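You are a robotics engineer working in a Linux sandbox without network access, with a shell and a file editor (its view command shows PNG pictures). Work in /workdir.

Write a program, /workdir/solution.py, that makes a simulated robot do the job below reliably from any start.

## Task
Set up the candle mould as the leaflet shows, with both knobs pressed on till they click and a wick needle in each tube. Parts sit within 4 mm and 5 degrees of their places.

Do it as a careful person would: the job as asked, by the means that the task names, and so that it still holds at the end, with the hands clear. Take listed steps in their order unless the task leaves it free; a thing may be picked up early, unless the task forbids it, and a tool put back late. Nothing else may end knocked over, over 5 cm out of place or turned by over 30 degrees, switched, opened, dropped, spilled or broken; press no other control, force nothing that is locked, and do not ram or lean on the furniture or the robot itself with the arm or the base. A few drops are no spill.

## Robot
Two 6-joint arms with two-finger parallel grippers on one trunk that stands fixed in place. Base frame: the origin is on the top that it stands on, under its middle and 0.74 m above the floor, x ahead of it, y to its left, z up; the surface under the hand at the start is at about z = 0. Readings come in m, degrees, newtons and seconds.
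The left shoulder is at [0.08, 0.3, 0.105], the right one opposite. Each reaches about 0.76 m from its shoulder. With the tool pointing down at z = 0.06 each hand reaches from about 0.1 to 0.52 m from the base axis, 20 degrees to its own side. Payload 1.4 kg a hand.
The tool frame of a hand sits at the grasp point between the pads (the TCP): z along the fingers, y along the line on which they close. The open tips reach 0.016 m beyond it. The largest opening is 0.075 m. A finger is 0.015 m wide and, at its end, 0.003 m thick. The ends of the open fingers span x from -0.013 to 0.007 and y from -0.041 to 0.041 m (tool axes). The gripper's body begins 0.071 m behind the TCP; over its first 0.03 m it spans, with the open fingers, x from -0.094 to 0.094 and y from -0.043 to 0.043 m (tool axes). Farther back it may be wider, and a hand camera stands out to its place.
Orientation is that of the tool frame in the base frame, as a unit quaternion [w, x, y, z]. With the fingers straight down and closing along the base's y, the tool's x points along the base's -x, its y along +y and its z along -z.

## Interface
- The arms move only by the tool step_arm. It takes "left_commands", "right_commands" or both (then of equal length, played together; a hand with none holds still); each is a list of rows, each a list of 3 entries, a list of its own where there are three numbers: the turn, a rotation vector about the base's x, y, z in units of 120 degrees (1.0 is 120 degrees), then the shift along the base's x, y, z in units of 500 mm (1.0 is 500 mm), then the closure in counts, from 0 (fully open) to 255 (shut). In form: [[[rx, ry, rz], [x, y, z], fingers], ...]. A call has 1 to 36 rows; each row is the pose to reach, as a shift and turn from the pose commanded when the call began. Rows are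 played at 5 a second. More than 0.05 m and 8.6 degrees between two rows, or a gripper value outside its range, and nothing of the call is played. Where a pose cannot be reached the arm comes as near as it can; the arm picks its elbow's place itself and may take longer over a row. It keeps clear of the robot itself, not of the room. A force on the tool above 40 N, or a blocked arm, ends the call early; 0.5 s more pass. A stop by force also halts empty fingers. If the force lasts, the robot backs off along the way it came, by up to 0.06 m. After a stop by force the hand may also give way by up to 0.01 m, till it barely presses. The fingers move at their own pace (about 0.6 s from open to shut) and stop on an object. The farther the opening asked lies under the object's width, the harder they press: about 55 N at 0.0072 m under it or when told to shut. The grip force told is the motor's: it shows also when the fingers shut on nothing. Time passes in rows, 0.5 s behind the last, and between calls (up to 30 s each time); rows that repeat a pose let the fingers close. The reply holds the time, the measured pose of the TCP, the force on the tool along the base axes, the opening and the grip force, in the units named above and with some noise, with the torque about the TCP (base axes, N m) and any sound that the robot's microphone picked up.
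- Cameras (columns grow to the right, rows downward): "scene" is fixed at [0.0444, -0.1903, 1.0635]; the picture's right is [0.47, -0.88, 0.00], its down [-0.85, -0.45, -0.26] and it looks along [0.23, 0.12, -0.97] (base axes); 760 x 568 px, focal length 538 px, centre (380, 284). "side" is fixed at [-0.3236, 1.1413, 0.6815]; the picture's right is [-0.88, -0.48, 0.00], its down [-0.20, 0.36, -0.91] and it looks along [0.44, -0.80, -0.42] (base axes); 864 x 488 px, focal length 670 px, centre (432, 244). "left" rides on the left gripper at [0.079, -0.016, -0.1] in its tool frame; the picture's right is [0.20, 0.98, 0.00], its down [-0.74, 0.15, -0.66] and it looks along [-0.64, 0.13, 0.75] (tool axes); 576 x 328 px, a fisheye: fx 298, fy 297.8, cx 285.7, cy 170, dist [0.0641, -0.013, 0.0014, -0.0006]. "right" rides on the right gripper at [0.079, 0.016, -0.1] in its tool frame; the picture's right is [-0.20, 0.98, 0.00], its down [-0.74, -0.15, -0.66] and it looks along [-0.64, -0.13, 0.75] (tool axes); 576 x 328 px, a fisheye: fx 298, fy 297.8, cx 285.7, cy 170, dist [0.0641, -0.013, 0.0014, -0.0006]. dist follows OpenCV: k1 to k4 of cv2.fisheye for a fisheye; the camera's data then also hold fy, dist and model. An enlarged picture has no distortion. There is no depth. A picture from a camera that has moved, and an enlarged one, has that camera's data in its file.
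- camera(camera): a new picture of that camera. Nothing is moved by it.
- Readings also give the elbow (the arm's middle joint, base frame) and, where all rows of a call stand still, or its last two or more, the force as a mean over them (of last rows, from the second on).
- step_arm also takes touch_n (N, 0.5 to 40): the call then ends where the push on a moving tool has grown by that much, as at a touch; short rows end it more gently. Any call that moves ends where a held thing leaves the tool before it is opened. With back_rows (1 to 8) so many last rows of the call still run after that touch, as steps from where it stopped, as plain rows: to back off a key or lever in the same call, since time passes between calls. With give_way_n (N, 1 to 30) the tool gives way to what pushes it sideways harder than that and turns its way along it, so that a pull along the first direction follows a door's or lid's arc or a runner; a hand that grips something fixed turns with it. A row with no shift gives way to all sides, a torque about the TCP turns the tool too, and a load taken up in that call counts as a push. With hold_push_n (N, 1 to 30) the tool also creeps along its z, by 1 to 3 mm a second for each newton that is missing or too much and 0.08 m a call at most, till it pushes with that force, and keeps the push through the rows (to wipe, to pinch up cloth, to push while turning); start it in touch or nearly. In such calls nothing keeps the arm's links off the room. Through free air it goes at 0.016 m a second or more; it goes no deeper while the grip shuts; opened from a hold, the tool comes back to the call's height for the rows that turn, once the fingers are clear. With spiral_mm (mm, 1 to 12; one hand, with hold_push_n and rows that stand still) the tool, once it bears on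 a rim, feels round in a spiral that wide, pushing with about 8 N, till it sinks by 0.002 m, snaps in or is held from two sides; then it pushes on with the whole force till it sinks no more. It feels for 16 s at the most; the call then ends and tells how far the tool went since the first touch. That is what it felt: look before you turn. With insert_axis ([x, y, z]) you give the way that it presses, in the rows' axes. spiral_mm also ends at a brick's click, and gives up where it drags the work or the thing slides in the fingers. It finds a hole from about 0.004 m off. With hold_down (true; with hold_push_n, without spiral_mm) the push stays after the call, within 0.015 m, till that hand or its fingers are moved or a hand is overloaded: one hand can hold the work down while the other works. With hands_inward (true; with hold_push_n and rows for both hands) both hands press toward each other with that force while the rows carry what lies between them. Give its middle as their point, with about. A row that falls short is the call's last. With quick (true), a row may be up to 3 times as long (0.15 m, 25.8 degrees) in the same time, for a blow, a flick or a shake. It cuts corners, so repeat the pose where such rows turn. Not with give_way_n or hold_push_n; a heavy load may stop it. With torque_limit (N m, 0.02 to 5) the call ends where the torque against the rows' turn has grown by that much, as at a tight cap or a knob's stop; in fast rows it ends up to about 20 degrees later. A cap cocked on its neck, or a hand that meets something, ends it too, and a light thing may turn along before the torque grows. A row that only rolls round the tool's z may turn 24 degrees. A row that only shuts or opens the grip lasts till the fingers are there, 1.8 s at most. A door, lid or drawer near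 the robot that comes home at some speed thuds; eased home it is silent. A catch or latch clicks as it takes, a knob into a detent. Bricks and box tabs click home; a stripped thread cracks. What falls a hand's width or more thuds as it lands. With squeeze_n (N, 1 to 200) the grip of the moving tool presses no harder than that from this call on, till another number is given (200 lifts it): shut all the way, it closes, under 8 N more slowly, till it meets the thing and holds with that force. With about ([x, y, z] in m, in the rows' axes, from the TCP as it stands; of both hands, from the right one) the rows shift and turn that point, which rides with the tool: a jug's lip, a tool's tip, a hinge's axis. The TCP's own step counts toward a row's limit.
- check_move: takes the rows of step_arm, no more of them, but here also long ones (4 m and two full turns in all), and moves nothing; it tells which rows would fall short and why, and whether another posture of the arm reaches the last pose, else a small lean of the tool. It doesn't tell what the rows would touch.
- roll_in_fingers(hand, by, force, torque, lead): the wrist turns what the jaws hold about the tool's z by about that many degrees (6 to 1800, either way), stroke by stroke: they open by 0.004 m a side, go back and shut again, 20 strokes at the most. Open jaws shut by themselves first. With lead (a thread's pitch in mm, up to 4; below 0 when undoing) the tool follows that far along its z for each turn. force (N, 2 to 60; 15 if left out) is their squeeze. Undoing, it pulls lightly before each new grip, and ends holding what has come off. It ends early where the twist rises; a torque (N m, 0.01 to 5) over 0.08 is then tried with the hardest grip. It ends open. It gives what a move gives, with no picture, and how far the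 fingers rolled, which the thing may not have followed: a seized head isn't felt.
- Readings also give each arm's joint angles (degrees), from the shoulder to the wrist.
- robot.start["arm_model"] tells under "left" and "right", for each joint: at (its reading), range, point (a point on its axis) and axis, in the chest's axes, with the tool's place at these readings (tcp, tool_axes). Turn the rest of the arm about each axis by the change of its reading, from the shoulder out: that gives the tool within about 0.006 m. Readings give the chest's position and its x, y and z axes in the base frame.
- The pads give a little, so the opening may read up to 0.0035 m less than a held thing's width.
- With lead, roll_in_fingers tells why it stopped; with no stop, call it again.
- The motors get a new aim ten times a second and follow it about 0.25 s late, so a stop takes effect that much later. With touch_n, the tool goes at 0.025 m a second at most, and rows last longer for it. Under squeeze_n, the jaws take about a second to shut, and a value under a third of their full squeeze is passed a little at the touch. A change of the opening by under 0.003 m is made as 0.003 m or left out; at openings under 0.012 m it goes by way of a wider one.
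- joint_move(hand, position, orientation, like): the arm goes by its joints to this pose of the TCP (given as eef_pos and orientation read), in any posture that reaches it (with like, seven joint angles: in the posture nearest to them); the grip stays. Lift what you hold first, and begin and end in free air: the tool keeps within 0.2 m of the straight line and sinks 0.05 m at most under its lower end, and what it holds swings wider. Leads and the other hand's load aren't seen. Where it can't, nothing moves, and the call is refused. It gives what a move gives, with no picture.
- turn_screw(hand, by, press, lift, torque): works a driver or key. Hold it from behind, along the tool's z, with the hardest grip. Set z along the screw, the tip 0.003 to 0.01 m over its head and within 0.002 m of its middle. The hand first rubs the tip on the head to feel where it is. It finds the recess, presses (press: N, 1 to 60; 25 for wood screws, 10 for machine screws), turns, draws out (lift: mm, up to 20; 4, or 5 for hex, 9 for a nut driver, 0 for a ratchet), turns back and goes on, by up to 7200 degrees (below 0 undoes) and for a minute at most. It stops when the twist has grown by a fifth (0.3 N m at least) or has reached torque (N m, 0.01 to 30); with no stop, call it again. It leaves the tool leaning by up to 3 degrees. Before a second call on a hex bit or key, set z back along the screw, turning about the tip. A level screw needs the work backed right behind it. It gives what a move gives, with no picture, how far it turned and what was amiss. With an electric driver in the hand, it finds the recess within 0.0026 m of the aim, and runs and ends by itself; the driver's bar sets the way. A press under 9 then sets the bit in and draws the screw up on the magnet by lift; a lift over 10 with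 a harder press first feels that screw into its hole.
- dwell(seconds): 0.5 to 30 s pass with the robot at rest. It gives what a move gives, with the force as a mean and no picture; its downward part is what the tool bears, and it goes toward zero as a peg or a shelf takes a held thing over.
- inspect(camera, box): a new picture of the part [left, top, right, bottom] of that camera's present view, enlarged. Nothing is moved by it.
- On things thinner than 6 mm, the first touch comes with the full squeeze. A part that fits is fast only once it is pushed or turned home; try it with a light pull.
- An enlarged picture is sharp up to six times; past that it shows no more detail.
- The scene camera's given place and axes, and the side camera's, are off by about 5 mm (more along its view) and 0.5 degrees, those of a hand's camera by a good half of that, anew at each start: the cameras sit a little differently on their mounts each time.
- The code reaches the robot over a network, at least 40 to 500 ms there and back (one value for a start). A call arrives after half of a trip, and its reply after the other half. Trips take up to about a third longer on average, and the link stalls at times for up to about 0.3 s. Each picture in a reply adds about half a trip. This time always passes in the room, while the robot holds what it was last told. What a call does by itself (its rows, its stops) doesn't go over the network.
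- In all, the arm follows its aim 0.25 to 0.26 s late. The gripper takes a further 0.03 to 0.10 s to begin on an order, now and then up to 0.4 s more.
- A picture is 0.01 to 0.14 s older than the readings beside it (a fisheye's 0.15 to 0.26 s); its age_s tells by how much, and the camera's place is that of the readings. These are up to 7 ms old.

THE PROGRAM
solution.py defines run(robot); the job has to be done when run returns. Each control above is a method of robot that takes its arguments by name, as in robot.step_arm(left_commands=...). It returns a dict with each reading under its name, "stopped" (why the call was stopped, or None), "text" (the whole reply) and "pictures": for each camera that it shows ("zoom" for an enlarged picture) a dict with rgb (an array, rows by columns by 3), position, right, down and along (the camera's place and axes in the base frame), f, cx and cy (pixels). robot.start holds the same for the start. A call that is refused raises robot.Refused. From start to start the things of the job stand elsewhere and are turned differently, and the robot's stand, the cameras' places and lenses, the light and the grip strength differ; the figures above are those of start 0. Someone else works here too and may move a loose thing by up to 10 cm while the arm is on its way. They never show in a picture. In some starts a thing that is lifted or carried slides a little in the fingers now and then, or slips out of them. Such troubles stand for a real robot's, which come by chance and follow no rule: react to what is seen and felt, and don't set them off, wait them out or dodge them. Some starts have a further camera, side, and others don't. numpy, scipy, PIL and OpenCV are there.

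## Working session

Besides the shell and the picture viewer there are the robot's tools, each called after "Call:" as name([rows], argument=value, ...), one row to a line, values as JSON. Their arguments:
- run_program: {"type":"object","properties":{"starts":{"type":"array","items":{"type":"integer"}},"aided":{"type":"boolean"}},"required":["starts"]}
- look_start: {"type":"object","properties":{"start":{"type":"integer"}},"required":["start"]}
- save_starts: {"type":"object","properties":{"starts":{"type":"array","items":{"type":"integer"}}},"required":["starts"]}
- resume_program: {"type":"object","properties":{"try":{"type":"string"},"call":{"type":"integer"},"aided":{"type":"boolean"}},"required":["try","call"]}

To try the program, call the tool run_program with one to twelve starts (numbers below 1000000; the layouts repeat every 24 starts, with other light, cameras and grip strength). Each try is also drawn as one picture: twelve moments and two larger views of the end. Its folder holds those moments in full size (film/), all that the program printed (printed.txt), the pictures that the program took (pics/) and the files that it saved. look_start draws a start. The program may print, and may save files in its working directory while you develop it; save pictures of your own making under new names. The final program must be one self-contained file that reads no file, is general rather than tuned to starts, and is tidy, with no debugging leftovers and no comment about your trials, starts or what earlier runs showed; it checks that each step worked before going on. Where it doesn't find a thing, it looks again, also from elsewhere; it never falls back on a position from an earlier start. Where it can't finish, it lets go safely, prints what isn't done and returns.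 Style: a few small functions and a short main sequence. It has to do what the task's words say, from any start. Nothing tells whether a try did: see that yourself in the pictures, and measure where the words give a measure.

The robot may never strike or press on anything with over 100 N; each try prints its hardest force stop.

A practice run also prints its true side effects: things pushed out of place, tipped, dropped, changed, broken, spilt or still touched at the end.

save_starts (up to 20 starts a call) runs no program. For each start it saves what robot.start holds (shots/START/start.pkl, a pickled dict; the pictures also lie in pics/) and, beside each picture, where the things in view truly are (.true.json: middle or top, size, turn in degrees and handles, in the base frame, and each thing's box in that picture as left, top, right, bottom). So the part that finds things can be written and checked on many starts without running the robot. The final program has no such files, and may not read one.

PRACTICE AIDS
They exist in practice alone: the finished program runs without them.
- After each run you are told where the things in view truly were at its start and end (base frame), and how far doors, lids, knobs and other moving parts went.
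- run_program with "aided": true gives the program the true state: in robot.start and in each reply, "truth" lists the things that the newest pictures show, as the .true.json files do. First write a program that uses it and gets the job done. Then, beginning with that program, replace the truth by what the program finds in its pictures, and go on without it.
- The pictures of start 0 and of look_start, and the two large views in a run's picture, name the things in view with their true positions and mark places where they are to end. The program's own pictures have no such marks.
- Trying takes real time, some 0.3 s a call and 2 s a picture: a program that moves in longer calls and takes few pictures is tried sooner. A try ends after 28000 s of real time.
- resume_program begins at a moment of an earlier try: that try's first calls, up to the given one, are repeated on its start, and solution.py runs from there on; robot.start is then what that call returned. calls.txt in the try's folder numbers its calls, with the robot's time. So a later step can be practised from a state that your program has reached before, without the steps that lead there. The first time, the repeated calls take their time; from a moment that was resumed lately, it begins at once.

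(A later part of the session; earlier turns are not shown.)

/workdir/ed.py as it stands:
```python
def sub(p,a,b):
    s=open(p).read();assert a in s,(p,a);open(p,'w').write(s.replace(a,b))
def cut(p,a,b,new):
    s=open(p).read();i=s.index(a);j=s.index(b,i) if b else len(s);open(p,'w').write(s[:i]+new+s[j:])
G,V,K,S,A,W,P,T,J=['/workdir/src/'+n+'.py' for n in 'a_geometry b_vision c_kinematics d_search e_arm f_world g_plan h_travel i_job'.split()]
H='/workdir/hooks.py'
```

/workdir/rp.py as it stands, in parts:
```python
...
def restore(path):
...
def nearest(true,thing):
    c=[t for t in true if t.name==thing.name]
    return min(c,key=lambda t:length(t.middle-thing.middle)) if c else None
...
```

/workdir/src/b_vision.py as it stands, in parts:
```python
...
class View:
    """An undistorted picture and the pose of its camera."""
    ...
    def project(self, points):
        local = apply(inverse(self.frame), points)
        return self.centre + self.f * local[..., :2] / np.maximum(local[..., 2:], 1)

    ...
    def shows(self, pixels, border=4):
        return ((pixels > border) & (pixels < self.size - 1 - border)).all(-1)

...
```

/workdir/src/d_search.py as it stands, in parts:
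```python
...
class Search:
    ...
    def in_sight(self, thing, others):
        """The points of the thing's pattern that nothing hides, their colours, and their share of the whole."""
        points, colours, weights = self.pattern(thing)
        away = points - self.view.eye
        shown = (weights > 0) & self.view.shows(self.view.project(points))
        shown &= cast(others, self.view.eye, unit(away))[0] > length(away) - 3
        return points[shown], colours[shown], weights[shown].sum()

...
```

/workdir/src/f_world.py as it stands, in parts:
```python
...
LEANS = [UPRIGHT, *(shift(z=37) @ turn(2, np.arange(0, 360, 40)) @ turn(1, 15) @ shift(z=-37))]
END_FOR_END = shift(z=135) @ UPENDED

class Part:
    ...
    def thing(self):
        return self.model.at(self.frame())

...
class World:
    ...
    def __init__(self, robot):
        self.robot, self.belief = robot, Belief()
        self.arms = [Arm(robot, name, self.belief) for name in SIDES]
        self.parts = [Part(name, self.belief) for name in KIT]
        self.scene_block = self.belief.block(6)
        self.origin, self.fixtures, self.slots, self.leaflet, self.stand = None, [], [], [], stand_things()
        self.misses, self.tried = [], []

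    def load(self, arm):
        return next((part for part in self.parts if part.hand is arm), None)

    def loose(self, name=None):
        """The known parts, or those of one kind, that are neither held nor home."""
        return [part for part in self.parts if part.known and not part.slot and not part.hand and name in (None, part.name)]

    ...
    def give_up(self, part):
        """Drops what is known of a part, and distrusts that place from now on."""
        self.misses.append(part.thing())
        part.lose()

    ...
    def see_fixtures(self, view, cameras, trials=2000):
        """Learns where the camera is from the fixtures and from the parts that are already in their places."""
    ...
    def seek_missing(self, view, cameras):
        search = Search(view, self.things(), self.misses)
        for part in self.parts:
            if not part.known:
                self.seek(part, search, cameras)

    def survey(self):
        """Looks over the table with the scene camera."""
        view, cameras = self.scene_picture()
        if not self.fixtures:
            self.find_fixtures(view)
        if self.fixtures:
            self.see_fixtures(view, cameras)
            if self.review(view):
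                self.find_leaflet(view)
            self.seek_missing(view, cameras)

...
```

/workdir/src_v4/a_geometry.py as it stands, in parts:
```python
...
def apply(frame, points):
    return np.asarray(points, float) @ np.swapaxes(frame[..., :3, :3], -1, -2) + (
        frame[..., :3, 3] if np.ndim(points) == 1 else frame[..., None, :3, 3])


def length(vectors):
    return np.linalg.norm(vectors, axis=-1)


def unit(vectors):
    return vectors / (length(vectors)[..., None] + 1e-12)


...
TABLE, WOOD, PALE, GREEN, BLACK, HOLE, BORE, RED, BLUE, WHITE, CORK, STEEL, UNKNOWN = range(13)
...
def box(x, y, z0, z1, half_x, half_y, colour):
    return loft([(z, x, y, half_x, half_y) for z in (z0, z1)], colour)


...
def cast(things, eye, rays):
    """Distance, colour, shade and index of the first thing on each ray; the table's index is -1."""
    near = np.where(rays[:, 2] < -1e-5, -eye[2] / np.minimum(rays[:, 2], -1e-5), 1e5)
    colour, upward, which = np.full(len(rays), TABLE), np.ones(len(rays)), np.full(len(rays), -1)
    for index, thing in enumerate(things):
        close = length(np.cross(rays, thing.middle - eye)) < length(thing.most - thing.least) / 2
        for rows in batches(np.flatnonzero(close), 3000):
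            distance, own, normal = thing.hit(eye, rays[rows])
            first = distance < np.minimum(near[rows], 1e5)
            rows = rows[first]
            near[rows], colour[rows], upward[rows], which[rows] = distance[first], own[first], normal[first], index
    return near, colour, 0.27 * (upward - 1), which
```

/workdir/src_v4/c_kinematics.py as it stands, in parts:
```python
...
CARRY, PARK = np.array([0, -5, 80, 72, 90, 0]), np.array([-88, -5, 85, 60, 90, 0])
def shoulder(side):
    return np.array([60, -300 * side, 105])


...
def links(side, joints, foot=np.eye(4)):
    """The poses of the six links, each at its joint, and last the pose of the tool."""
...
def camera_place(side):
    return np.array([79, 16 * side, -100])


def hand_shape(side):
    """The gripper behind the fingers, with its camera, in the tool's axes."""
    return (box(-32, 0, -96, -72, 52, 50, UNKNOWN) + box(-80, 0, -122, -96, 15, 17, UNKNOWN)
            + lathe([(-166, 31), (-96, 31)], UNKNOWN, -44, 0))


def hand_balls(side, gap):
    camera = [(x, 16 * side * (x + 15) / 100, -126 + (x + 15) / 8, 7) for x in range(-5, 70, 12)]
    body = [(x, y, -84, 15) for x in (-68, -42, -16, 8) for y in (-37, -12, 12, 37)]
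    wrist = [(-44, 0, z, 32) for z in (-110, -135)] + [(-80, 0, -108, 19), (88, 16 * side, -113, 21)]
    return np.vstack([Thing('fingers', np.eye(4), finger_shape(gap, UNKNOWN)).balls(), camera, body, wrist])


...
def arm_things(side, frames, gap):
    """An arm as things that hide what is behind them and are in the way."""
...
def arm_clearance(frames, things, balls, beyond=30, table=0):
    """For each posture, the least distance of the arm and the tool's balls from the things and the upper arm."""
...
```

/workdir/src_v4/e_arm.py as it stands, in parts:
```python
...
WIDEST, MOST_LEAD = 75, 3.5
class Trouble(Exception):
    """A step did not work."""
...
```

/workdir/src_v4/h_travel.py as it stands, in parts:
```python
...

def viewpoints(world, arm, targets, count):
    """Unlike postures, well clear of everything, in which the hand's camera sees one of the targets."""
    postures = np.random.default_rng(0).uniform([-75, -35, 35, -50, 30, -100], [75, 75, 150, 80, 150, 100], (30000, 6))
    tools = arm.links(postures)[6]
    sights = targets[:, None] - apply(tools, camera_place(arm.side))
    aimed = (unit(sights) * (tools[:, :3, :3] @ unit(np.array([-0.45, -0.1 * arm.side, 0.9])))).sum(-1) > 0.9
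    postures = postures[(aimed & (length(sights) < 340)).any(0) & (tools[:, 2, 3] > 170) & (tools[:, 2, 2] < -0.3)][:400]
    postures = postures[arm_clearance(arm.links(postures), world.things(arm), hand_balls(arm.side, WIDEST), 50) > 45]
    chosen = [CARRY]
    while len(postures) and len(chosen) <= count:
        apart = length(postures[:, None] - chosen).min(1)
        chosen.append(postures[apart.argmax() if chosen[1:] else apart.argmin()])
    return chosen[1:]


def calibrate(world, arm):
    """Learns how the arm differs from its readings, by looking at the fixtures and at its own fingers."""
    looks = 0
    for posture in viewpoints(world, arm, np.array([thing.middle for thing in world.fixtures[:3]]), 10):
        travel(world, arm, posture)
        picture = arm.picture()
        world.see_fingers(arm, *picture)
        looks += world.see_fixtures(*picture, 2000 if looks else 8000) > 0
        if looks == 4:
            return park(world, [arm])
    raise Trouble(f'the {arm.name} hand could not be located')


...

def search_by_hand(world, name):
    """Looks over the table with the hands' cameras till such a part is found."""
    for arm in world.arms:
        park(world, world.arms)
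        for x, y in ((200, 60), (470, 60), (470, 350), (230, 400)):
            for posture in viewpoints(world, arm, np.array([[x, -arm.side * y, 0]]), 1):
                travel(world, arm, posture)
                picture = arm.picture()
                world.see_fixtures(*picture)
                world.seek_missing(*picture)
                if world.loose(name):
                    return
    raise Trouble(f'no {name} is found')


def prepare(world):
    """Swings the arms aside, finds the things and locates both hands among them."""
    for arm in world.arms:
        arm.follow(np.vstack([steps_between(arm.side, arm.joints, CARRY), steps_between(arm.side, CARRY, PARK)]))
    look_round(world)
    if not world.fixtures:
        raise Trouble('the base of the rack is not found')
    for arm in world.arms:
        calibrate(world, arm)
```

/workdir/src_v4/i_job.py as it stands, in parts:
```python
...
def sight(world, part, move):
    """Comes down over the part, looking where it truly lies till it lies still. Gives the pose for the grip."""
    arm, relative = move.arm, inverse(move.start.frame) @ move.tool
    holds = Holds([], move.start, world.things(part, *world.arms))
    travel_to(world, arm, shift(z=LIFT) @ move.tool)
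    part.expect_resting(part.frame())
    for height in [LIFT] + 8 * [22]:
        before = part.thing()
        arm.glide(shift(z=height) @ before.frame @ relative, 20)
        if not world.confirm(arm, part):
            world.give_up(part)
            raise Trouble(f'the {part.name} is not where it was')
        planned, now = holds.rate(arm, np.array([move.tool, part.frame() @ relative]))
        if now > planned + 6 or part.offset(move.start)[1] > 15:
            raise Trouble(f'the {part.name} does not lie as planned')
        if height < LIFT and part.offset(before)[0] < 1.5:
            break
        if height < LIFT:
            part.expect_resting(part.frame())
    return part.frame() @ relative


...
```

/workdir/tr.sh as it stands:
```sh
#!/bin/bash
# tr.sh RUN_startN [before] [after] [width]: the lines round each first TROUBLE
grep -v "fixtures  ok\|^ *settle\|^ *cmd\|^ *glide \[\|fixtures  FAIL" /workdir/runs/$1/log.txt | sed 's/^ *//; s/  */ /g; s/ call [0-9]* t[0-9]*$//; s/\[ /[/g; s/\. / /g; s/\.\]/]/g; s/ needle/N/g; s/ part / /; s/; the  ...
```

View /workdir/pics/v.png

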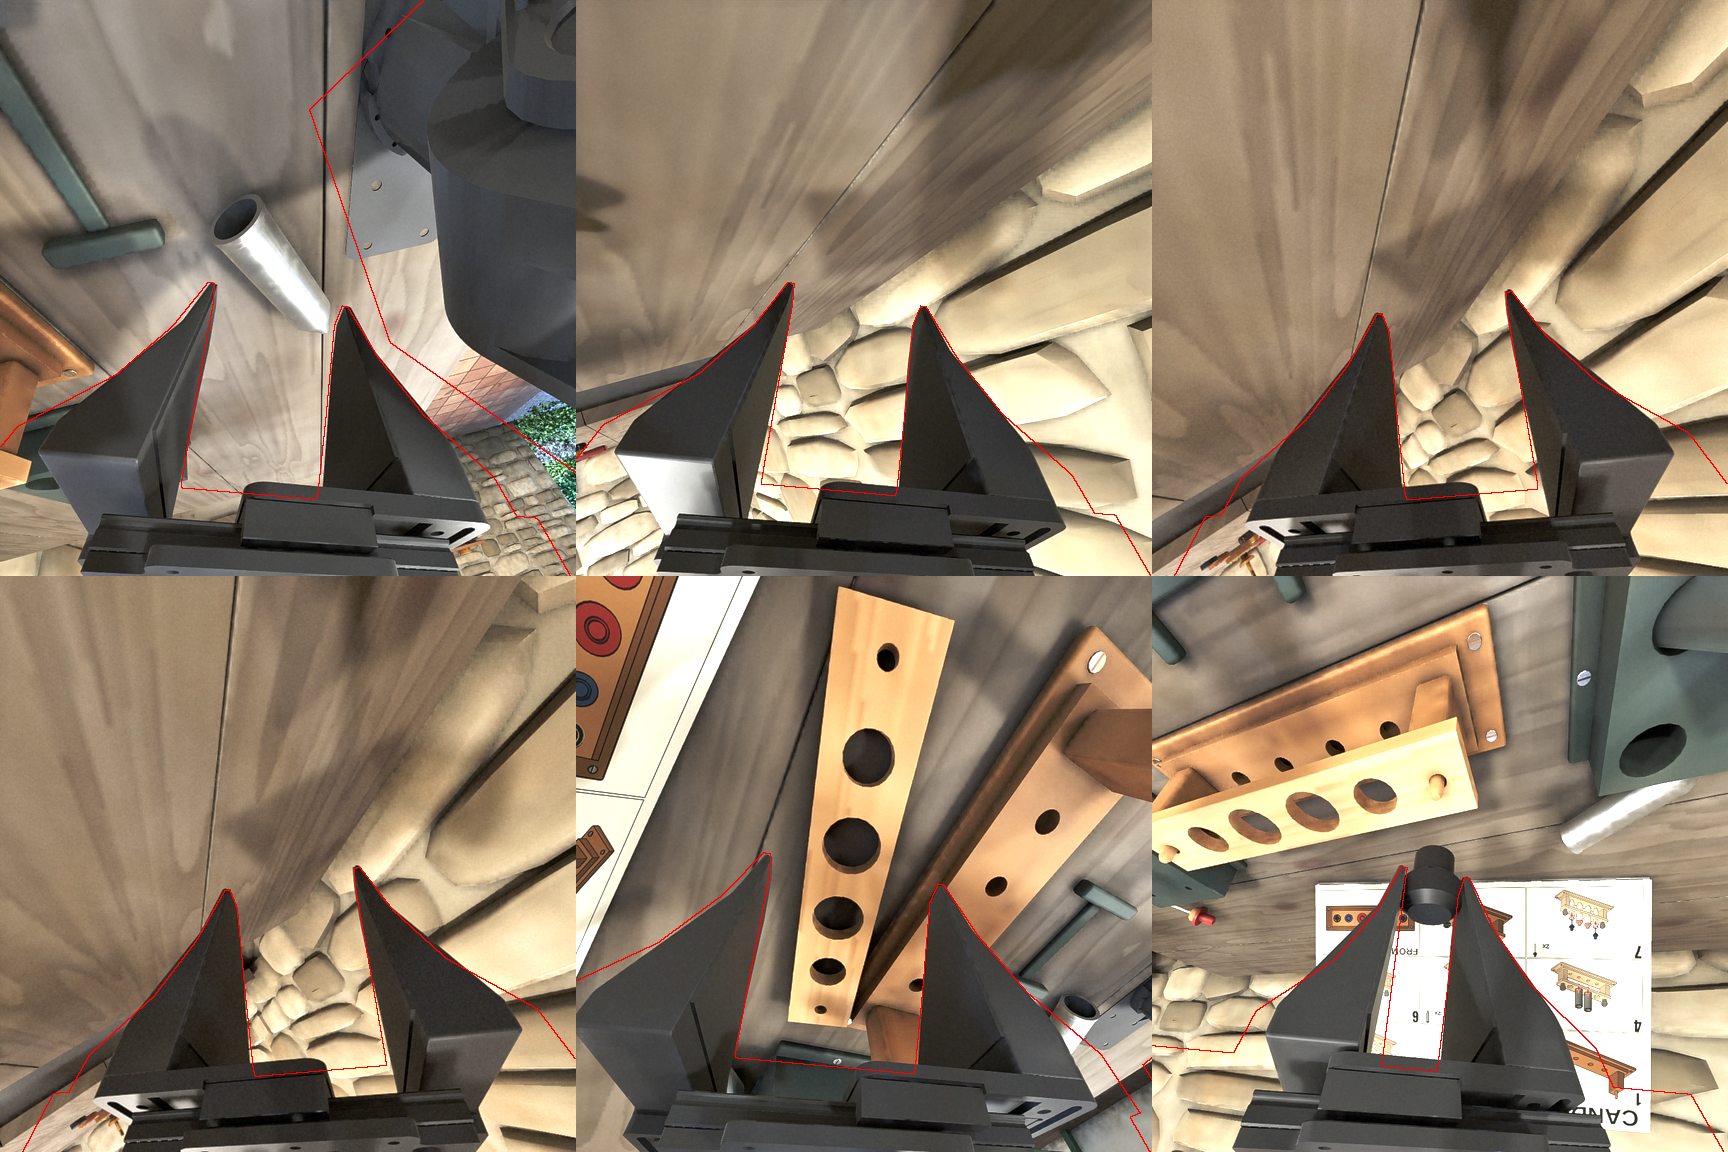

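```bash
cd /workdir && export OMP_NUM_THREADS=1 OPENBLAS_NUM_THREADS=1 && python - <<'E'
from ed import *
sub(K,"box(-32, 0, -96, -72, 52, 50, UNKNOWN)","box(-32, 0, -96, -64, 52, 50, UNKNOWN)")
sub(G,'''    return near, colour, 0.27 * (upward - 1), which
''','''    return near, colour, 0.27 * (upward - 1), which


def unhidden(things, eye, points):
    return cast(things, eye, unit(points - eye))[0] > length(points - eye) - 3
''')
sub(S,'''        away = points - self.view.eye
        shown = (weights > 0) & self.view.shows(self.view.project(points))
        shown &= cast(others, self.view.eye, unit(away))[0] > length(away) - 3
''','''        shown = (weights > 0) & self.view.shows(self.view.project(points)) & unhidden(others, self.view.eye, points)
''')
sub(W,'''        self.misses, self.tried = [], []
''','''        self.misses, self.tried, self.neglect = [], [], np.ones(len(TABLE_SPOTS))
''')
sub(W,'''END_FOR_END =''','''TABLE_SPOTS = np.mgrid[90:620:30, -660:661:30, 15:16].reshape(3, -1).T
END_FOR_END =''')
sub(W,'''    def survey(self):
''','''    def glance(self, arm):
        """Looks for the missing parts with the hand's camera."""
        picture = arm.picture()
        self.see_fixtures(*picture)
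        self.seek_missing(*picture)

    def survey(self):
''')
cut(T,"def viewpoints(","def calibrate(",'''def in_gaze(arm, tools, targets, degrees, distance):
    """For each target and pose of the tool, whether the target is so near to the hand's camera and its line of sight."""
    sights = targets[:, None] - apply(tools, camera_place(arm.side))
    ahead = (unit(sights) * (tools[:, :3, :3] @ unit(np.array([-0.45, -0.1 * arm.side, 0.9])))).sum(-1)
    return (ahead > np.cos(np.radians(degrees))) & (length(sights) < distance)


def viewpoints(world, arm, targets, count):
    """Unlike postures, well clear of everything, in which the hand's camera sees one of the targets."""
    postures = np.random.default_rng(0).uniform([-75, -35, 35, -50, 30, -100], [75, 75, 150, 80, 150, 100], (30000, 6))
    tools = arm.links(postures)[6]
    sensible = (tools[:, 2, 3] > 170) & (tools[:, 2, 2] < -0.3) & (length(tools[:, :3, 3] - shoulder(arm.side)) < 520)
    postures = postures[sensible][in_gaze(arm, tools[sensible], targets, 26, 340).any(0)][:400]
    postures = postures[arm_clearance(arm.links(postures), world.things(arm), hand_balls(arm.side, WIDEST), 50) > 45]
    chosen = [CARRY]
    while len(postures) and len(chosen) <= count:
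        apart = length(postures[:, None] - chosen).min(1)
        chosen.append(postures[apart.argmax() if chosen[1:] else apart.argmin()])
    return chosen[1:]


''')
cut(T,"def search_by_hand(","def prepare(",'''def spots_shown(world, arm, posture):
    """Which spots of the table the hand's camera shows in that posture."""
    frames = arm.links(posture)
    things, eye = world.things(arm) + arm_things(arm.side, frames, arm.gap), apply(frames[6], camera_place(arm.side))
    return in_gaze(arm, frames[6][None], TABLE_SPOTS, 33, 420)[:, 0] & unhidden(things, eye, TABLE_SPOTS)


def search_by_hand(world, name):
    """Looks with the hands' cameras till such a part is found, first at the spots that have been seen least."""
    park(world, world.arms)
    scene_eye = View(world.robot.start['pictures']['scene']).eye
    worth = np.where(unhidden(world.things(), scene_eye, TABLE_SPOTS), 0.15, 1)
    worth *= np.minimum(300 / length(TABLE_SPOTS - world.origin[:3, 3]), 1) ** 4
    options = [(arm, posture, spots_shown(world, arm, posture)) for arm in world.arms
               for posture in viewpoints(world, arm, TABLE_SPOTS[::19], 80)]
    for _ in range(12):
        arm, posture, shown = max(options, key=lambda option: option[2] @ (worth * world.neglect))
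        world.neglect[shown] *= 0.2
        park(world, [other for other in world.arms if other is not arm])
        travel(world, arm, posture)
        world.glance(arm)
        if world.loose(name):
            return
    raise Trouble(f'no {name} is found')


''')
sub(J,'''            world.give_up(part)
            raise Trouble(f'the {part.name} is not where it was')
''','''            world.give_up(part)
            world.glance(arm)
            raise Trouble(f'the {part.name} is not where it was')
''')
E
cat > t_nbv.py <<'E'
import sys;sys.path.insert(0,'/workdir')
from rp import *
name,w,args,true=restore('runs/026_start47/d040.pkl')
w.robot.start=pickle.load(open('shots/23/start.pkl','rb'))
for a in w.arms: a.joints=PARK.astype(float)
print('calib',[[ (links(a.side,p)[6][:3,3]).round().tolist() for p in viewpoints(w,a,np.array([t.middle for t in w.fixtures[:3]]),4)] for a in w.arms])
ims=[];t0=time.time()
def park(*a):pass
def travel(w,arm,p):
    print(arm.name,p.round(),links(arm.side,p)[6][:3,3].round(),'t%.1f'%(time.time()-t0))
    s=spots_shown(w,arm,p);ims.append(cv2.resize((s*150+100*w.neglect).reshape(18,45)[::-1,::-1].astype(np.uint8),None,fx=10,fy=10,interpolation=0))
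w.glance=lambda arm:None
try: search_by_hand(w,'thick tube')
except Trouble: pass
Image.fromarray(np.vstack([np.hstack([np.pad(i,3,constant_values=255) for i in ims[k:k+3]]) for k in (0,3,6,9)])).save('pics/v.png')
for d in (39,49):
    name,w,args,true=restore('runs/026_start47/d%03d.pkl'%d);arm,part=args;w.give_up(part);t0=time.time();w.glance(arm)
    print(part.known and (part.thing().middle,nearest(true,part.thing()).middle),time.time()-t0)
E
python t_nbv.py
```

```text
calib [[[313.0, 325.0, 223.0], [269.0, -25.0, 177.0], [329.0, 522.0, 227.0], [249.0, 48.0, 220.0]], [[405.0, -89.0, 200.0], [253.0, 30.0, 215.0], [351.0, -50.0, 199.0], [385.0, -80.0, 190.0]]]Traceback (most recent call last):
  File "/workdir/t_nbv.py", line 13, in <module>
    try: search_by_hand(w,'thick tube')
         ~~~~~~~~~~~~~~^^^^^^^^^^^^^^^^
  File "/workdir/src/h_travel.py", line 104, in search_by_hand
    travel(world, arm, posture)
    ~~~~~~^^^^^^^^^^^^^^^^^^^^^
  File "/workdir/src/h_travel.py", line 25, in travel
    arm.follow(np.vstack([out, path, back[::-1]]))
    ~~~~~~~~~~^^^^^^^^^^^^^^^^^^^^^^^^^^^^^^^^^^^^
  File "/workdir/src/e_arm.py", line 98, in follow
    self.command(path + self.lead)
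    ~~~~~~~~~~~~^^^^^^^^^^^^^^^^^^
  File "/workdir/src/e_arm.py", line 85, in command
    reply = self.robot.step_arm(**{self.name + '_commands': commands})
            ^^^^^^^^^^^^^^^^^^^
AttributeError: 'Fake' object has no attribute 'step_arm'
```

View /workdir/pics/v.png

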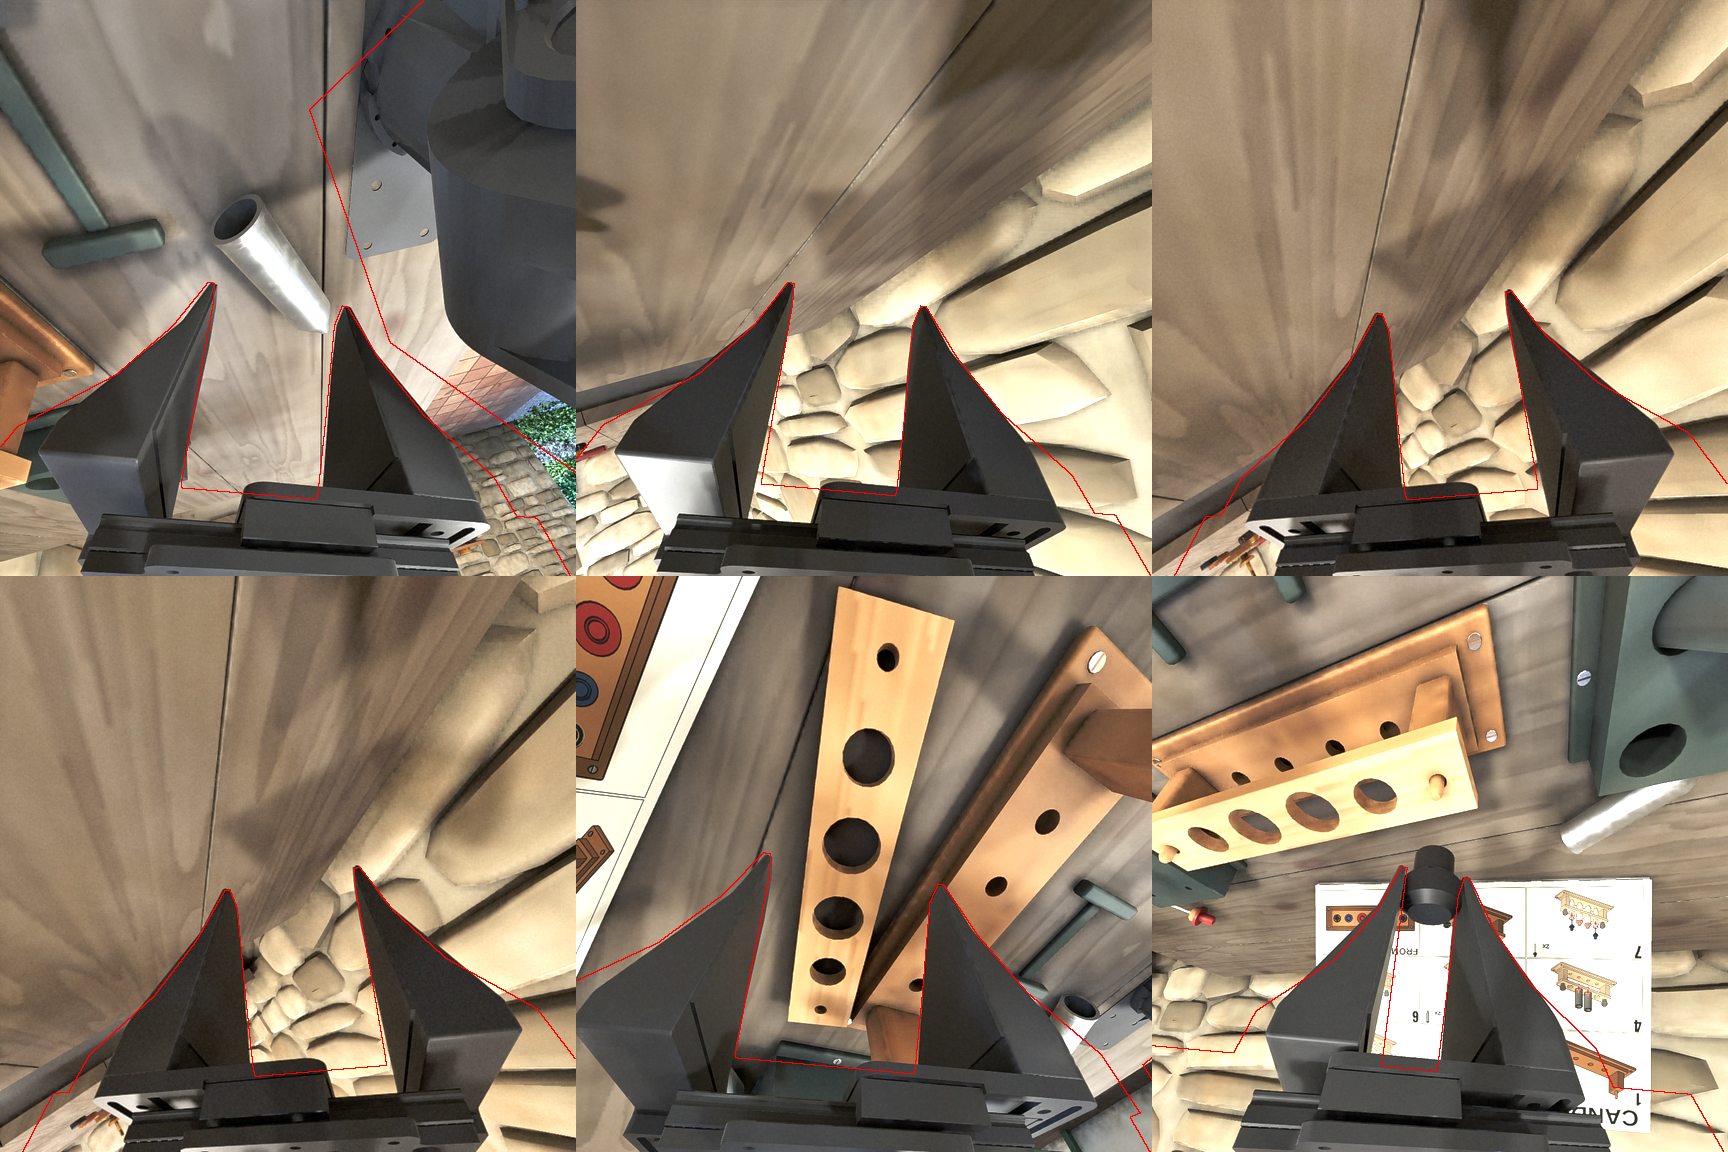

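```bash
cd /workdir && export OMP_NUM_THREADS=1 OPENBLAS_NUM_THREADS=1 && sed -i "s/^w.glance=lambda arm:None/import rp;rp.travel=travel;rp.park=park;w.glance=lambda arm:None/" t_nbv.py && python t_nbv.py
```

```text
calib [[[313.0, 325.0, 223.0], [269.0, -25.0, 177.0], [329.0, 522.0, 227.0], [249.0, 48.0, 220.0]], [[405.0, -89.0, 200.0], [253.0, 30.0, 215.0], [351.0, -50.0, 199.0], [385.0, -80.0, 190.0]]]
left [-52. -13. 106.  71.  92.  68.] [247. 483. 176.] t1.8
left [-10.  -5.  97.  74.  89. -91.] [350. 395. 187.] t1.8
right [68. 24. 70. 57. 70. -6.] [183. 138. 170.] t1.9
left [ 12.  -2. 102.  68.  71.  96.] [345. 144. 176.] t1.9
left [-26.   2.  93.  54.  94.  73.] [424. 442. 190.] t1.9
left [-65.  -9.  99.  68. 104.  99.] [197. 592. 198.] t1.9
left [ 38.  13.  75.  69.  86. -84.] [404.  71. 203.] t1.9
right [ 23. -20. 127.  56.  47.  85.] [213. -77. 184.] t1.9
right [ 70.   2. 100.  52. 135.  86.] [269.  25. 177.] t1.9
left [-52. -13. 106.  71.  92.  68.] [247. 483. 176.] t1.9
right [ 66.  14. 102.  12.  59.  51.] [146. 175. 162.] t1.9
left [ 47.   9. 101.  57. 144. -91.] [412. 159. 204.] t1.9
(array([143.87, 395.24,  15.28]), array([145.8 , 392.43,  16.  ])) 4.0582873821258545
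(array([143.98, 395.16,  15.3 ]), array([145.8 , 392.43,  16.  ])) 3.609694480895996
```

View /workdir/pics/v.png

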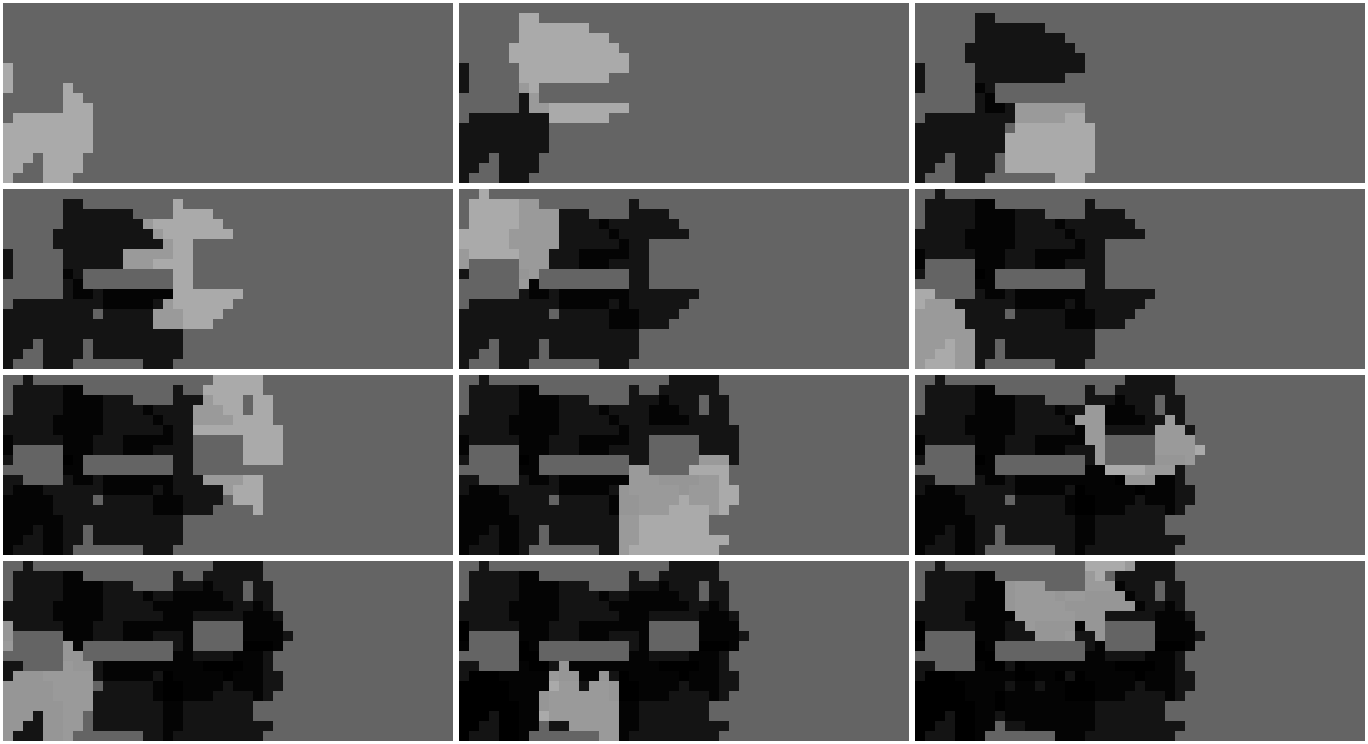

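```bash
cd /workdir && sed -i 's/-660:661:30/-750:751:30/' src/f_world.py && ./tr.sh 026_start59 22 8 200; echo ------; ./tr.sh 026_start40 8 8 200
```

```text
> carry redN[17 -584 11] move(right cost 2.2 lean 70 at [11 0 102.9])to[0 -24 97]
> take redN[17 -584 11] move(right cost 2.2 lean 70 at [11 0 102.9])to[0 -24 97]
v80 redN ok q0.82 len441 moved [0.8 1.1 0.4] [-0.1 0.1 0.2] err [-1 -0.6 0.1] true [19 -582 11] yaw 141.0 tilt 80
v81 redN ok q0.79 len497 moved [0.2 -0 -0.2] [-0.1 0.1 -0.1] err [-0.8 -0.6 -0.1] true [19 -582 11] yaw 141.0 tilt 80
> put redN[17 -583 67] to[0 -24 97]
v82 redN ok q0.82 len458 moved [0.9 -0.5 -0.2] [-0.3 0.1 0.6] err [-1 -1.2 -0.1] true [20 -582 68] yaw 142.0 tilt 80
> lower redN[1 -24 191]
v83 redN ok q0.64 len518 moved [0.2 -0.5 -0.5] [-0.6 0.8 0 ] err [0.4 0.6 1.1] true [1 -25 190] yaw 97.0 tilt 1
> line_up redN[1 -24 191] 0 2
v84 redN ok q0.61 len516 moved [-0.8 -0.9 -0.4] [-0.9 1.5 0 ] err [0.4 0.6 1.6] true [-2 -24 186] yaw 97.0 tilt 1
v85 redN ok q0.62 len514 moved [-0.7 -0.5 -0.5] [-0.7 1.2 0 ] err [0 0.3 1.6] true [-1 -24 185] yaw 97.0 tilt 2
> line_up redN[-1 -24 187] 76 1
v86 redN ok q0.63 len314 moved [2.1 0.1 -0.7] [-0.2 -1.3 -0 ] err [2.3 1 0.5] true [-1 -24 110] yaw 97.0 tilt 2
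v87 redN ok q0.63 len338 moved [2.4 0.1 -0.7] [-0.1 -1.4 -0 ] err [3.6 1 0.6] true [-2 -25 111] yaw 97.0 tilt 1
v88 redN ok q0.64 len348 moved [2.4 -0.2 -0.3] [-0.2 -1.5 0 ] err [2.3 1 0.6] true [-3 -25 112] yaw 97.0 tilt 1
** new place thick mould tube [330 177 69] tilt 0 nearest old 2
glide held [0.6 -0.1 -13.6] off [-0.3 -0.4 8.2] [0 -0.1 -0.2] F [0.3 -1.5 -0.6] gap 14.6 lead 0.2 call 700
> slide_down right 145.4 4
glide held [0 0 -17.2] off [-0.4 0.7 17.1] [0.1 -0.3 -0 ] F [-0.3 -1.7 -1.3] gap 14.6 lead 0.2 call 705
glide held [0 0 -21.4] off [0.2 1.1 21.9] [0.7 -0.4 -0.1] F [-0.4 -0.5 0.3] gap 14.6 lead 0.2 call 711
glide held [0 0 -20.8] off [0.6 1 21.2] [0.4 -0.5 -0.3] F [-0.2 0 0.1] gap 14.6 lead 0.2 call 717
= False z 153.6
TROUBLE the redN did not go down
> put redN[11 -15 194] to[0 -24 97]
v89 redN ok q0.66 len512 moved [0.6 -0.8 -0.2] [-1.1 0.4 0 ] err [3.9 1.4 1.1] true [5 -17 193] yaw 95.0 tilt 4
> lower redN[-1 -24 193]
v90 redN ok q0.74 len518 moved [1.1 -0.8 -0.4] [-1.3 -0.6 0 ] err [0.9 3.6 0.6] true [-3 -28 192] yaw 156.0 tilt 1
> line_up redN[-2 -24 193] 0 2
v91 redN ok q0.74 len520 moved [1.1 -0 -0.3] [-0.9 -0.7 0 ] err [1.4 3.8 0.4] true [-1 -27 187] yaw 156.0 tilt 1
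> line_up redN[0 -23 187] 76 1
v92 redN ok q0.68 len333 moved [1.2 -0.6 -0.4] [-1.1 -0.6 0 ] err [0.8 4.7 1.1] true [-1 -29 111] yaw 156.0 tilt 1
------
> move_home to[0 -24 69]
> detour
= move(left cost 6.8 lean 120 at [9.4 0 47.3])to[-117 -354 16]
> carry thick tube[-114 205 15] move(left cost 6.8 lean 120 at [9.4 0 47.3])to[-117 -354 16]
> take thick tube[-114 205 15] move(left cost 6.8 lean 120 at [9.4 0 47.3])to[-117 -354 16]
v41 thick tube ok q0.98 len347 moved [-0 0.3 0.7] [0 -0.1 0 ] err [-0.3 1.4 0 ] true [-114 204 16] yaw 118.0 tilt 90
v42 thick tube ok q0.97 len241 moved [-0.1 -0.1 0.2] [-0.1 0.1 0 ] err [-0.4 1.3 0.2] true [-114 204 16] yaw 118.0 tilt 90
!! call 339 step_arm None ["left hand out of reach, approached as far as the arm can: row 1 (row 1: the arm would meet the robot's body; short by 0.005 m and 0.0 degrees)"]
TROUBLE the left arm fell short
> let_go left
> let_go right
> look_round
> survey
> move_home to[0 -24 69]
> detour
= move(left cost 6.0 lean 100 at [7.5 0 51.6])to[-140 246 16]
> carry thick tube[-114 205 16] move(left cost 6.0 lean 100 at [7.5 0 51.6])to[-140 246 16]
```

```bash
cd /workdir && ./tr.sh 026_start33 22 20 200; echo ------; ./tr.sh 026_start30 20 22 200 | tail -48
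```

```text
glide held [0 0 -23.7] off [-0.1 1 7.6] [0.2 -0.4 0.1] F [1.4 0 0.5] gap 47.4 lead 0.6 call 88
= True z 94.6
> release plate[0 1 82] to[0 0 81]
v16 plate ok q1.00 len1027 moved [0 -0.1 0.3] [0.1 -0.2 -0 ] err [-1 -1.1 0.4] true [1 1 81] yaw -90.0 tilt 0
> move_home to[0 108 102]
> carry knob[192 -308 15] move(right cost 0.7 lean 20 at [4.6 0 27.8])to[0 108 102]
> take knob[192 -308 15] move(right cost 0.7 lean 20 at [4.6 0 27.8])to[0 108 102]
v17 knob ok q0.97 len224 moved [1.5 -2.1 0.8] [-0.2 -0.8 0 ] err [0.4 -3 0.8] true [193 -307 15] yaw 155.0 tilt 0
v18 knob ok q0.99 len217 moved [0.2 -0.2 -0.1] [-0.1 -0.1 0 ] err [0.5 -3.2 0.7] true [193 -307 15] yaw 155.0 tilt 0
> put knob[192 -309 69] to[0 108 102]
v19 knob ok q0.97 len146 moved [0.1 -0.2 0.1] [0.1 0.4 0 ] err [0.2 -2.2 1.2] true [192 -308 68] yaw 156.0 tilt 1
> lower knob[5 106 160]
v20 knob ok q0.92 len146 moved [0.1 0 -0.1] [-0.2 0.5 0 ] err [0.9 0.3 -0.3] true [4 106 160] yaw -159.0 tilt 0
> line_up knob[5 106 160] 0 1
v21 knob ok q0.96 len146 moved [0.1 0.3 -0.1] [-0.1 0.4 -0 ] err [0.9 0.6 -0.5] true [0 108 120] yaw -159.0 tilt 0
v22 knob ok q0.96 len145 moved [0.1 0.4 -0.1] [-0.1 0.4 -0 ] err [1.5 0.6 -0.4] true [-2 108 120] yaw -159.0 tilt 0
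glide held [0.6 -0.6 -11.5] off [-1.4 -0.1 7.4] [-0.1 0.1 0 ] F [-2 -2 -1.2] gap 24.5 lead 0.3 call 138
> slide_down right 112.9 6
glide held [0 0 -20.4] off [-0.6 -1.2 18.8] [0.1 -0.1 -0.1] F [-0.2 -0.9 -1.3] gap 24.5 lead 0.3 call 144
glide held [0 0 -23.1] off [-2.9 -1.5 23.7] [0.1 -0.2 -0.1] F [0.2 0.3 0.1] gap 24.5 lead 0.3 call 150
glide held [0 0 -22.8] off [-1.3 -1 29.2] [0.8 -0.6 -0.2] F [-1.3 -1.2 -1 ] gap 24.5 lead 0.3 call 156
= False z 125.6
TROUBLE the knob did not go down
> put knob[-1 106 157] to[0 108 102]
v23 knob ok q0.89 len151 moved [-0 0 -0.2] [-0.3 0.4 0 ] err [0.7 0.1 -0.9] true [-2 106 158] yaw -160.0 tilt 2
> lower knob[-1 110 157]
v24 knob ok q0.76 len146 moved [0.1 0.1 -0 ] [-0.3 0.1 -0 ] err [-0.6 1 -0.7] true [0 109 158] yaw -108.0 tilt 1
> line_up knob[-1 110 157] 0 1
v25 knob ok q0.70 len125 moved [0.2 0 0.2] [-0 -0 0] err [-0.5 0.8 -0.3] true [1 107 121] yaw -108.0 tilt 0
> slide_down right 112.7 6
glide held [0 0 -14.7] off [0.3 -0.8 9.7] [0.2 -0.3 -0 ] F [-0.4 -0.8 -1.2] gap 24.5 lead 0.2 call 187
= True z 115.4
> press right
!! call 194 step_arm None ['heard: snap']
> release knob[1 110 102] to[0 108 102]
> move_home to[0 -108 102]
> carry knob[-196 -71 15] move(right cost 1.5 lean 10 at [3.4 0 28.5])to[0 -108 102]
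> take knob[-196 -71 15] move(right cost 1.5 lean 10 at [3.4 0 28.5])to[0 -108 102]
v26 knob ok q0.97 len165 moved [0.6 0.1 -0.8] [-0.3 0.1 -0 ] err [0 0.7 -0.8] true [-195 -72 15] yaw 5.0 tilt 0
v27 knob ok q0.98 len206 moved [0.2 0.2 -0.2] [-0 -0 -0] err [0.3 0.8 -0.9] true [-195 -72 15] yaw 5.0 tilt 0
> put knob[-194 -71 68] to[0 -108 102]
v28 knob ok q0.98 len138 moved [0.6 0.2 -0.1] [0.1 -0.4 -0 ] err [0.8 0.9 -1.3] true [-194 -71 70] yaw 5.0 tilt 0
> lower knob[-3 -111 160]
------
v21 knob FAIL q0.19 len175 moved [0 0 0] [0 0 0] err [100.6 -31.2 -0 ] true [-189 -69 15] yaw -108.0 tilt 180
TROUBLE the knob is not where it was
> let_go left
> let_go right
> look_round
> survey
v22 knob ok q0.99 len212 moved [0 0 0.1] [0.2 -0.1 0 ] err [-2.1 -0.8 0.1] true [-189 -69 15] yaw -108.0 tilt 180
> move_home to[0 -108 102]
> carry knob[-191 -70 15] move(right cost 12.0 lean -30 at [-3.8 0 31.5])to[0 -108 102]
> take knob[-191 -70 15] move(right cost 12.0 lean -30 at [-3.8 0 31.5])to[0 -108 102]
v23 knob ok q0.91 len127 moved [-2 1.9 -0.9] [0.1 0 0 ] err [-4.1 1 -0.9] true [-189 -69 15] yaw -108.0 tilt 180
v24 knob ok q0.60 len125 moved [-0.2 0.1 -0.3] [0.1 0.1 -0 ] err [-4.7 1.1 -1.2] true [-189 -69 15] yaw -108.0 tilt 180
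v24 knob ok q0.80 len132 moved [-0 0 0] [0 0 0] err [-3.2 0.9 -9.8] true [-189 -69 15] yaw -108.0 tilt 180
v25 knob ok q0.86 len132 moved [-0.5 -0 0.4] [-0.1 -0 -0 ] err [-3.7 0.9 -9.4] true [-189 -69 15] yaw -108.0 tilt 180
glide held [0 -0.6 -21.1] off [-2.3 -0 5.2] [0.1 0.2 0 ] F [-1.2 -0.1 0.3] gap 43.5 lead 0.1 call 184
> put knob[-193 -69 60] to[0 -108 102]
v26 knob ok q0.83 len78 moved [0.3 -0.4 0.3] [0 -0.1 0 ] err [-3 1 -8.8] true [-190 -70 69] yaw -109.0 tilt 179
> lower knob[-3 -108 158]
v27 knob ok q0.94 len79 moved [-0.5 -0.7 0.1] [0 -0 -0] err [-0.6 0.1 -11.2] true [-2 -108 169] yaw 135.0 tilt 177
> line_up knob[-3 -108 158] 0 1
v28 knob ok q0.94 len79 moved [-0.4 -0.7 -0.1] [0 0 -0] err [-1 0.6 -10.9] true [1 -109 132] yaw 135.0 tilt 177
> slide_down right 124.5 6
glide held [0 0 -13.3] off [1.7 1.2 7.9] [0.5 -0.9 0.2] F [-0.4 0.5 0.1] gap 24.6 lead 0.4 call 212
= True z 125.4
> press right
TROUBLE the knob did not click
> put knob[2 -103 158] to[0 -108 102]
v29 knob ok q0.59 len89 moved [-2.5 -2.9 0.2] [0.1 -0.1 0 ] err [-4.4 -3.6 -9.9] true [4 -102 168] yaw 146.0 tilt 65
v29 knob ok q0.91 len117 moved [0 -0 -0] [-0.1 0.1 0 ] err [-0.5 0.2 -0.2] true [4 -102 168] yaw 146.0 tilt 65
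> lower knob[-0 -108 159]
v30 knob ok q0.86 len149 moved [-1.1 0.6 -0.8] [-0.4 0.1 0 ] err [0 0 0.3] true [-1 -107 158] yaw -142.0 tilt 1
> line_up knob[-1 -107 158] 0 1
v31 knob ok q0.85 len147 moved [-0.9 0.5 -1.2] [-0.3 0.3 0 ] err [-0.2 -0.4 -0.1] true [1 -108 122] yaw -142.0 tilt 2
v32 knob ok q0.84 len148 moved [-0.9 0.3 -1.1] [-0.4 0.1 0 ] err [0 -0.5 0 ] true [0 -108 120] yaw -142.0 tilt 2
> slide_down right 111.5 6
glide held [0 0 -13.2] off [0.1 -1.8 8.8] [-0.1 -0.2 0.1] F [-0.8 1.1 0.3] gap 24.6 lead 0.2 call 267
= True z 113.3
> press right
!! call 272 step_arm None ['heard: snap']
> release knob[1 -110 102] to[0 -108 102]
> move_home to[0 24 69]
> carry thick tube[99 72 15] move(right cost 7.4 lean 80 at [12.2 0 109.1])to[0 24 69]
> take thick tube[99 72 15] move(right cost 7.4 lean 80 at [12.2 0 109.1])to[0 24 69]
v33 thick tube ok q0.85 len339 moved [-1.5 -1 0 ] [-0 -0.1 -0.2] err [-1.5 -0.9 -0.7] true [99 72 16] yaw 73.0 tilt 90
v34 thick tube ok q0.90 len317 moved [0 0.1 0 ] [-0.1 -0.2 -0.1] err [-1.5 -0.9 -0.6] true [99 72 16] yaw 73.0 tilt 90
> put thick tube[96 72 70] to[0 24 69]
v35 thick tube ok q0.95 len247 moved [-0.3 -0.2 -0.7] [-0.1 -0.2 -0.2] err [-1.8 -0.4 -0.2] true [98 72 70] yaw 73.0 tilt 90
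> lower thick tube[-3 27 155]
```

```bash
cd /workdir && sed -n '/v86 /,/v93 /p' runs/026_start59/log.txt | grep -v "cmd\|settle" | cut -c1-170 | head -50; python - <<'E'
from PIL import Image
fs=[('59',86),('59',88),('59',92),('30',23),('30',24),('30',27)]
im=Image.new('RGB',(576*3,576*2))
for k,(s,n) in enumerate(fs): im.paste(Image.open('runs/026_start%s/v%03d.jpg'%(s,n)),(576*(k%3),576*(k//3)))
im.save('pics/v.png')
E
```

```text
        v86 fixtures  ok q0.60 len2096 moved [-0.6  0.6  0.3] [0.1 0.  0.1] 
        v86 part red needle ok q0.63 len314 moved [ 2.1  0.1 -0.7] [-0.2 -1.3 -0. ] err [2.3 1.  0.5] true [ -1. -24. 110.] yaw 97.0 tilt 2
        v87 fixtures  ok q0.64 len2038 moved [-0.2  0.2 -0. ] [-0. -0.  0.] 
        v87 part red needle ok q0.63 len338 moved [ 2.4  0.1 -0.7] [-0.1 -1.4 -0. ] err [3.6 1.  0.6] true [ -2. -25. 111.] yaw 97.0 tilt 1
        v88 fixtures  ok q0.65 len2097 moved [ 0.4 -0.1  0. ] [-0. -0. -0.] 
        v88 part red needle ok q0.64 len348 moved [ 2.4 -0.2 -0.3] [-0.2 -1.5  0. ] err [2.3 1.  0.6] true [ -3. -25. 112.] yaw 97.0 tilt 1
      ** new place thick mould tube [330. 177.  69.] tilt 0 nearest old 2
      glide held [  0.6  -0.1 -13.6] off [-0.3 -0.4  8.2] [ 0.  -0.1 -0.2] F [ 0.3 -1.5 -0.6] gap 14.6 lead 0.2 call 700
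      > slide_down right 145.4 4 call 700 t752
        glide held [  0.    0.  -17.2] off [-0.4  0.7 17.1] [ 0.1 -0.3 -0. ] F [-0.3 -1.7 -1.3] gap 14.6 lead 0.2 call 705
        glide held [  0.    0.  -21.4] off [ 0.2  1.1 21.9] [ 0.7 -0.4 -0.1] F [-0.4 -0.5  0.3] gap 14.6 lead 0.2 call 711
        glide held [  0.    0.  -20.8] off [ 0.6  1.  21.2] [ 0.4 -0.5 -0.3] F [-0.2  0.   0.1] gap 14.6 lead 0.2 call 717
        = False z 153.6
      TROUBLE the red needle did not go down
    glide [ 0.   0.  86.2] off [ 0.1 -0.6  1.7] [ 0.1 -0.1  0.1] F [-0.1  0.3  0.3] gap 14.6 lead 0.8 call 733
    TROUBLE the red needle did not go down
  > put  red needle[ 11. -15. 194.] to[  0. -24.  97.] call 733 t767
    v89 fixtures  ok q0.73 len109 moved [ 0.1 -0.1  0.1] [ 0. -0. -0.] 
    v89 part red needle ok q0.66 len512 moved [ 0.6 -0.8 -0.2] [-1.1  0.4  0. ] err [3.9 1.4 1.1] true [  5. -17. 193.] yaw 95.0 tilt 4
    > lower  red needle[ -1. -24. 193.]   call 736 t772
      v90 fixtures  ok q0.69 len1116 moved [-0.7  0.2 -0.2] [-0.   0.1  0.1] 
      v90 part red needle ok q0.74 len518 moved [ 1.1 -0.8 -0.4] [-1.3 -0.6  0. ] err [0.9 3.6 0.6] true [ -3. -28. 192.] yaw 156.0 tilt 1
      > line_up  red needle[ -2. -24. 193.]  0 2 call 738 t774
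        glide [ 1.4 -0.2 -5.8] off [0.3 0.4 0.6] [-0.3 -0.   0. ] F [0.9 2.3 0.9] gap 14.6 lead 0.7 call 739
        v91 fixtures  ok q0.73 len1130 moved [-0.1  0.  -0.1] [ 0.  0. -0.] 
        v91 part red needle ok q0.74 len520 moved [ 1.1 -0.  -0.3] [-0.9 -0.7  0. ] err [1.4 3.8 0.4] true [ -1. -27. 187.] yaw 156.0 tilt 1
      > line_up  red needle[  0. -23. 187.]  76 1 call 741 t777
        glide [ -0.3  -0.7 -76.4] off [-0.7  0.   1. ] [ 0.1 -0.1  0. ] F [ 0.  -0.5  0.5] gap 14.6 lead 0.3 call 749
        v92 fixtures  ok q0.65 len1679 moved [0.3 0.1 0.3] [ 0.  -0.1 -0. ] 
        v92 part red needle ok q0.68 len333 moved [ 1.2 -0.6 -0.4] [-1.1 -0.6  0. ] err [0.8 4.7 1.1] true [ -1. -29. 111.] yaw 156.0 tilt 1
      glide [  0.3   0.3 -13.1] off [-0.2  0.1  0.1] [-0.1 -0.1  0.2] F [ 0.3 -0.2  0.5] gap 14.6 lead 0.2 call 757
      > slide_down right 145.2 4 call 757 t786
        ** new place rack plate [330. 199.  81.] tilt 0 nearest old 2
        glide held [ 0.   0.  -9.1] off [1.  2.2 7.5] [ 0.8 -0.4  0. ] F [-0.4 -0.2 -0.2] gap 14.6 lead 0.2 call 761
        = True z 145.6
    > release  red needle[  1. -21.  98.]  to[  0. -24.  97.] call 761 t787
      glide [ 0.  0. 22.] off [-0.2 -0.2 -1.7] [ 0.1  0.2 -0.1] F [ 0.   0.  -1.6] gap 28.4 lead 0.5 call 765
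      glide [ 0.  0. 33.] off [ 0.6 -0.6  0.3] [ 0.1 -0.   0.1] F [-0.7  0.5 -0.3] gap 28.4 lead 0.6 call 767
    v93 fixtures  ok q0.77 len1647 moved [-0.5  0.3  0. ] [ 0. -0.  0.] 
```

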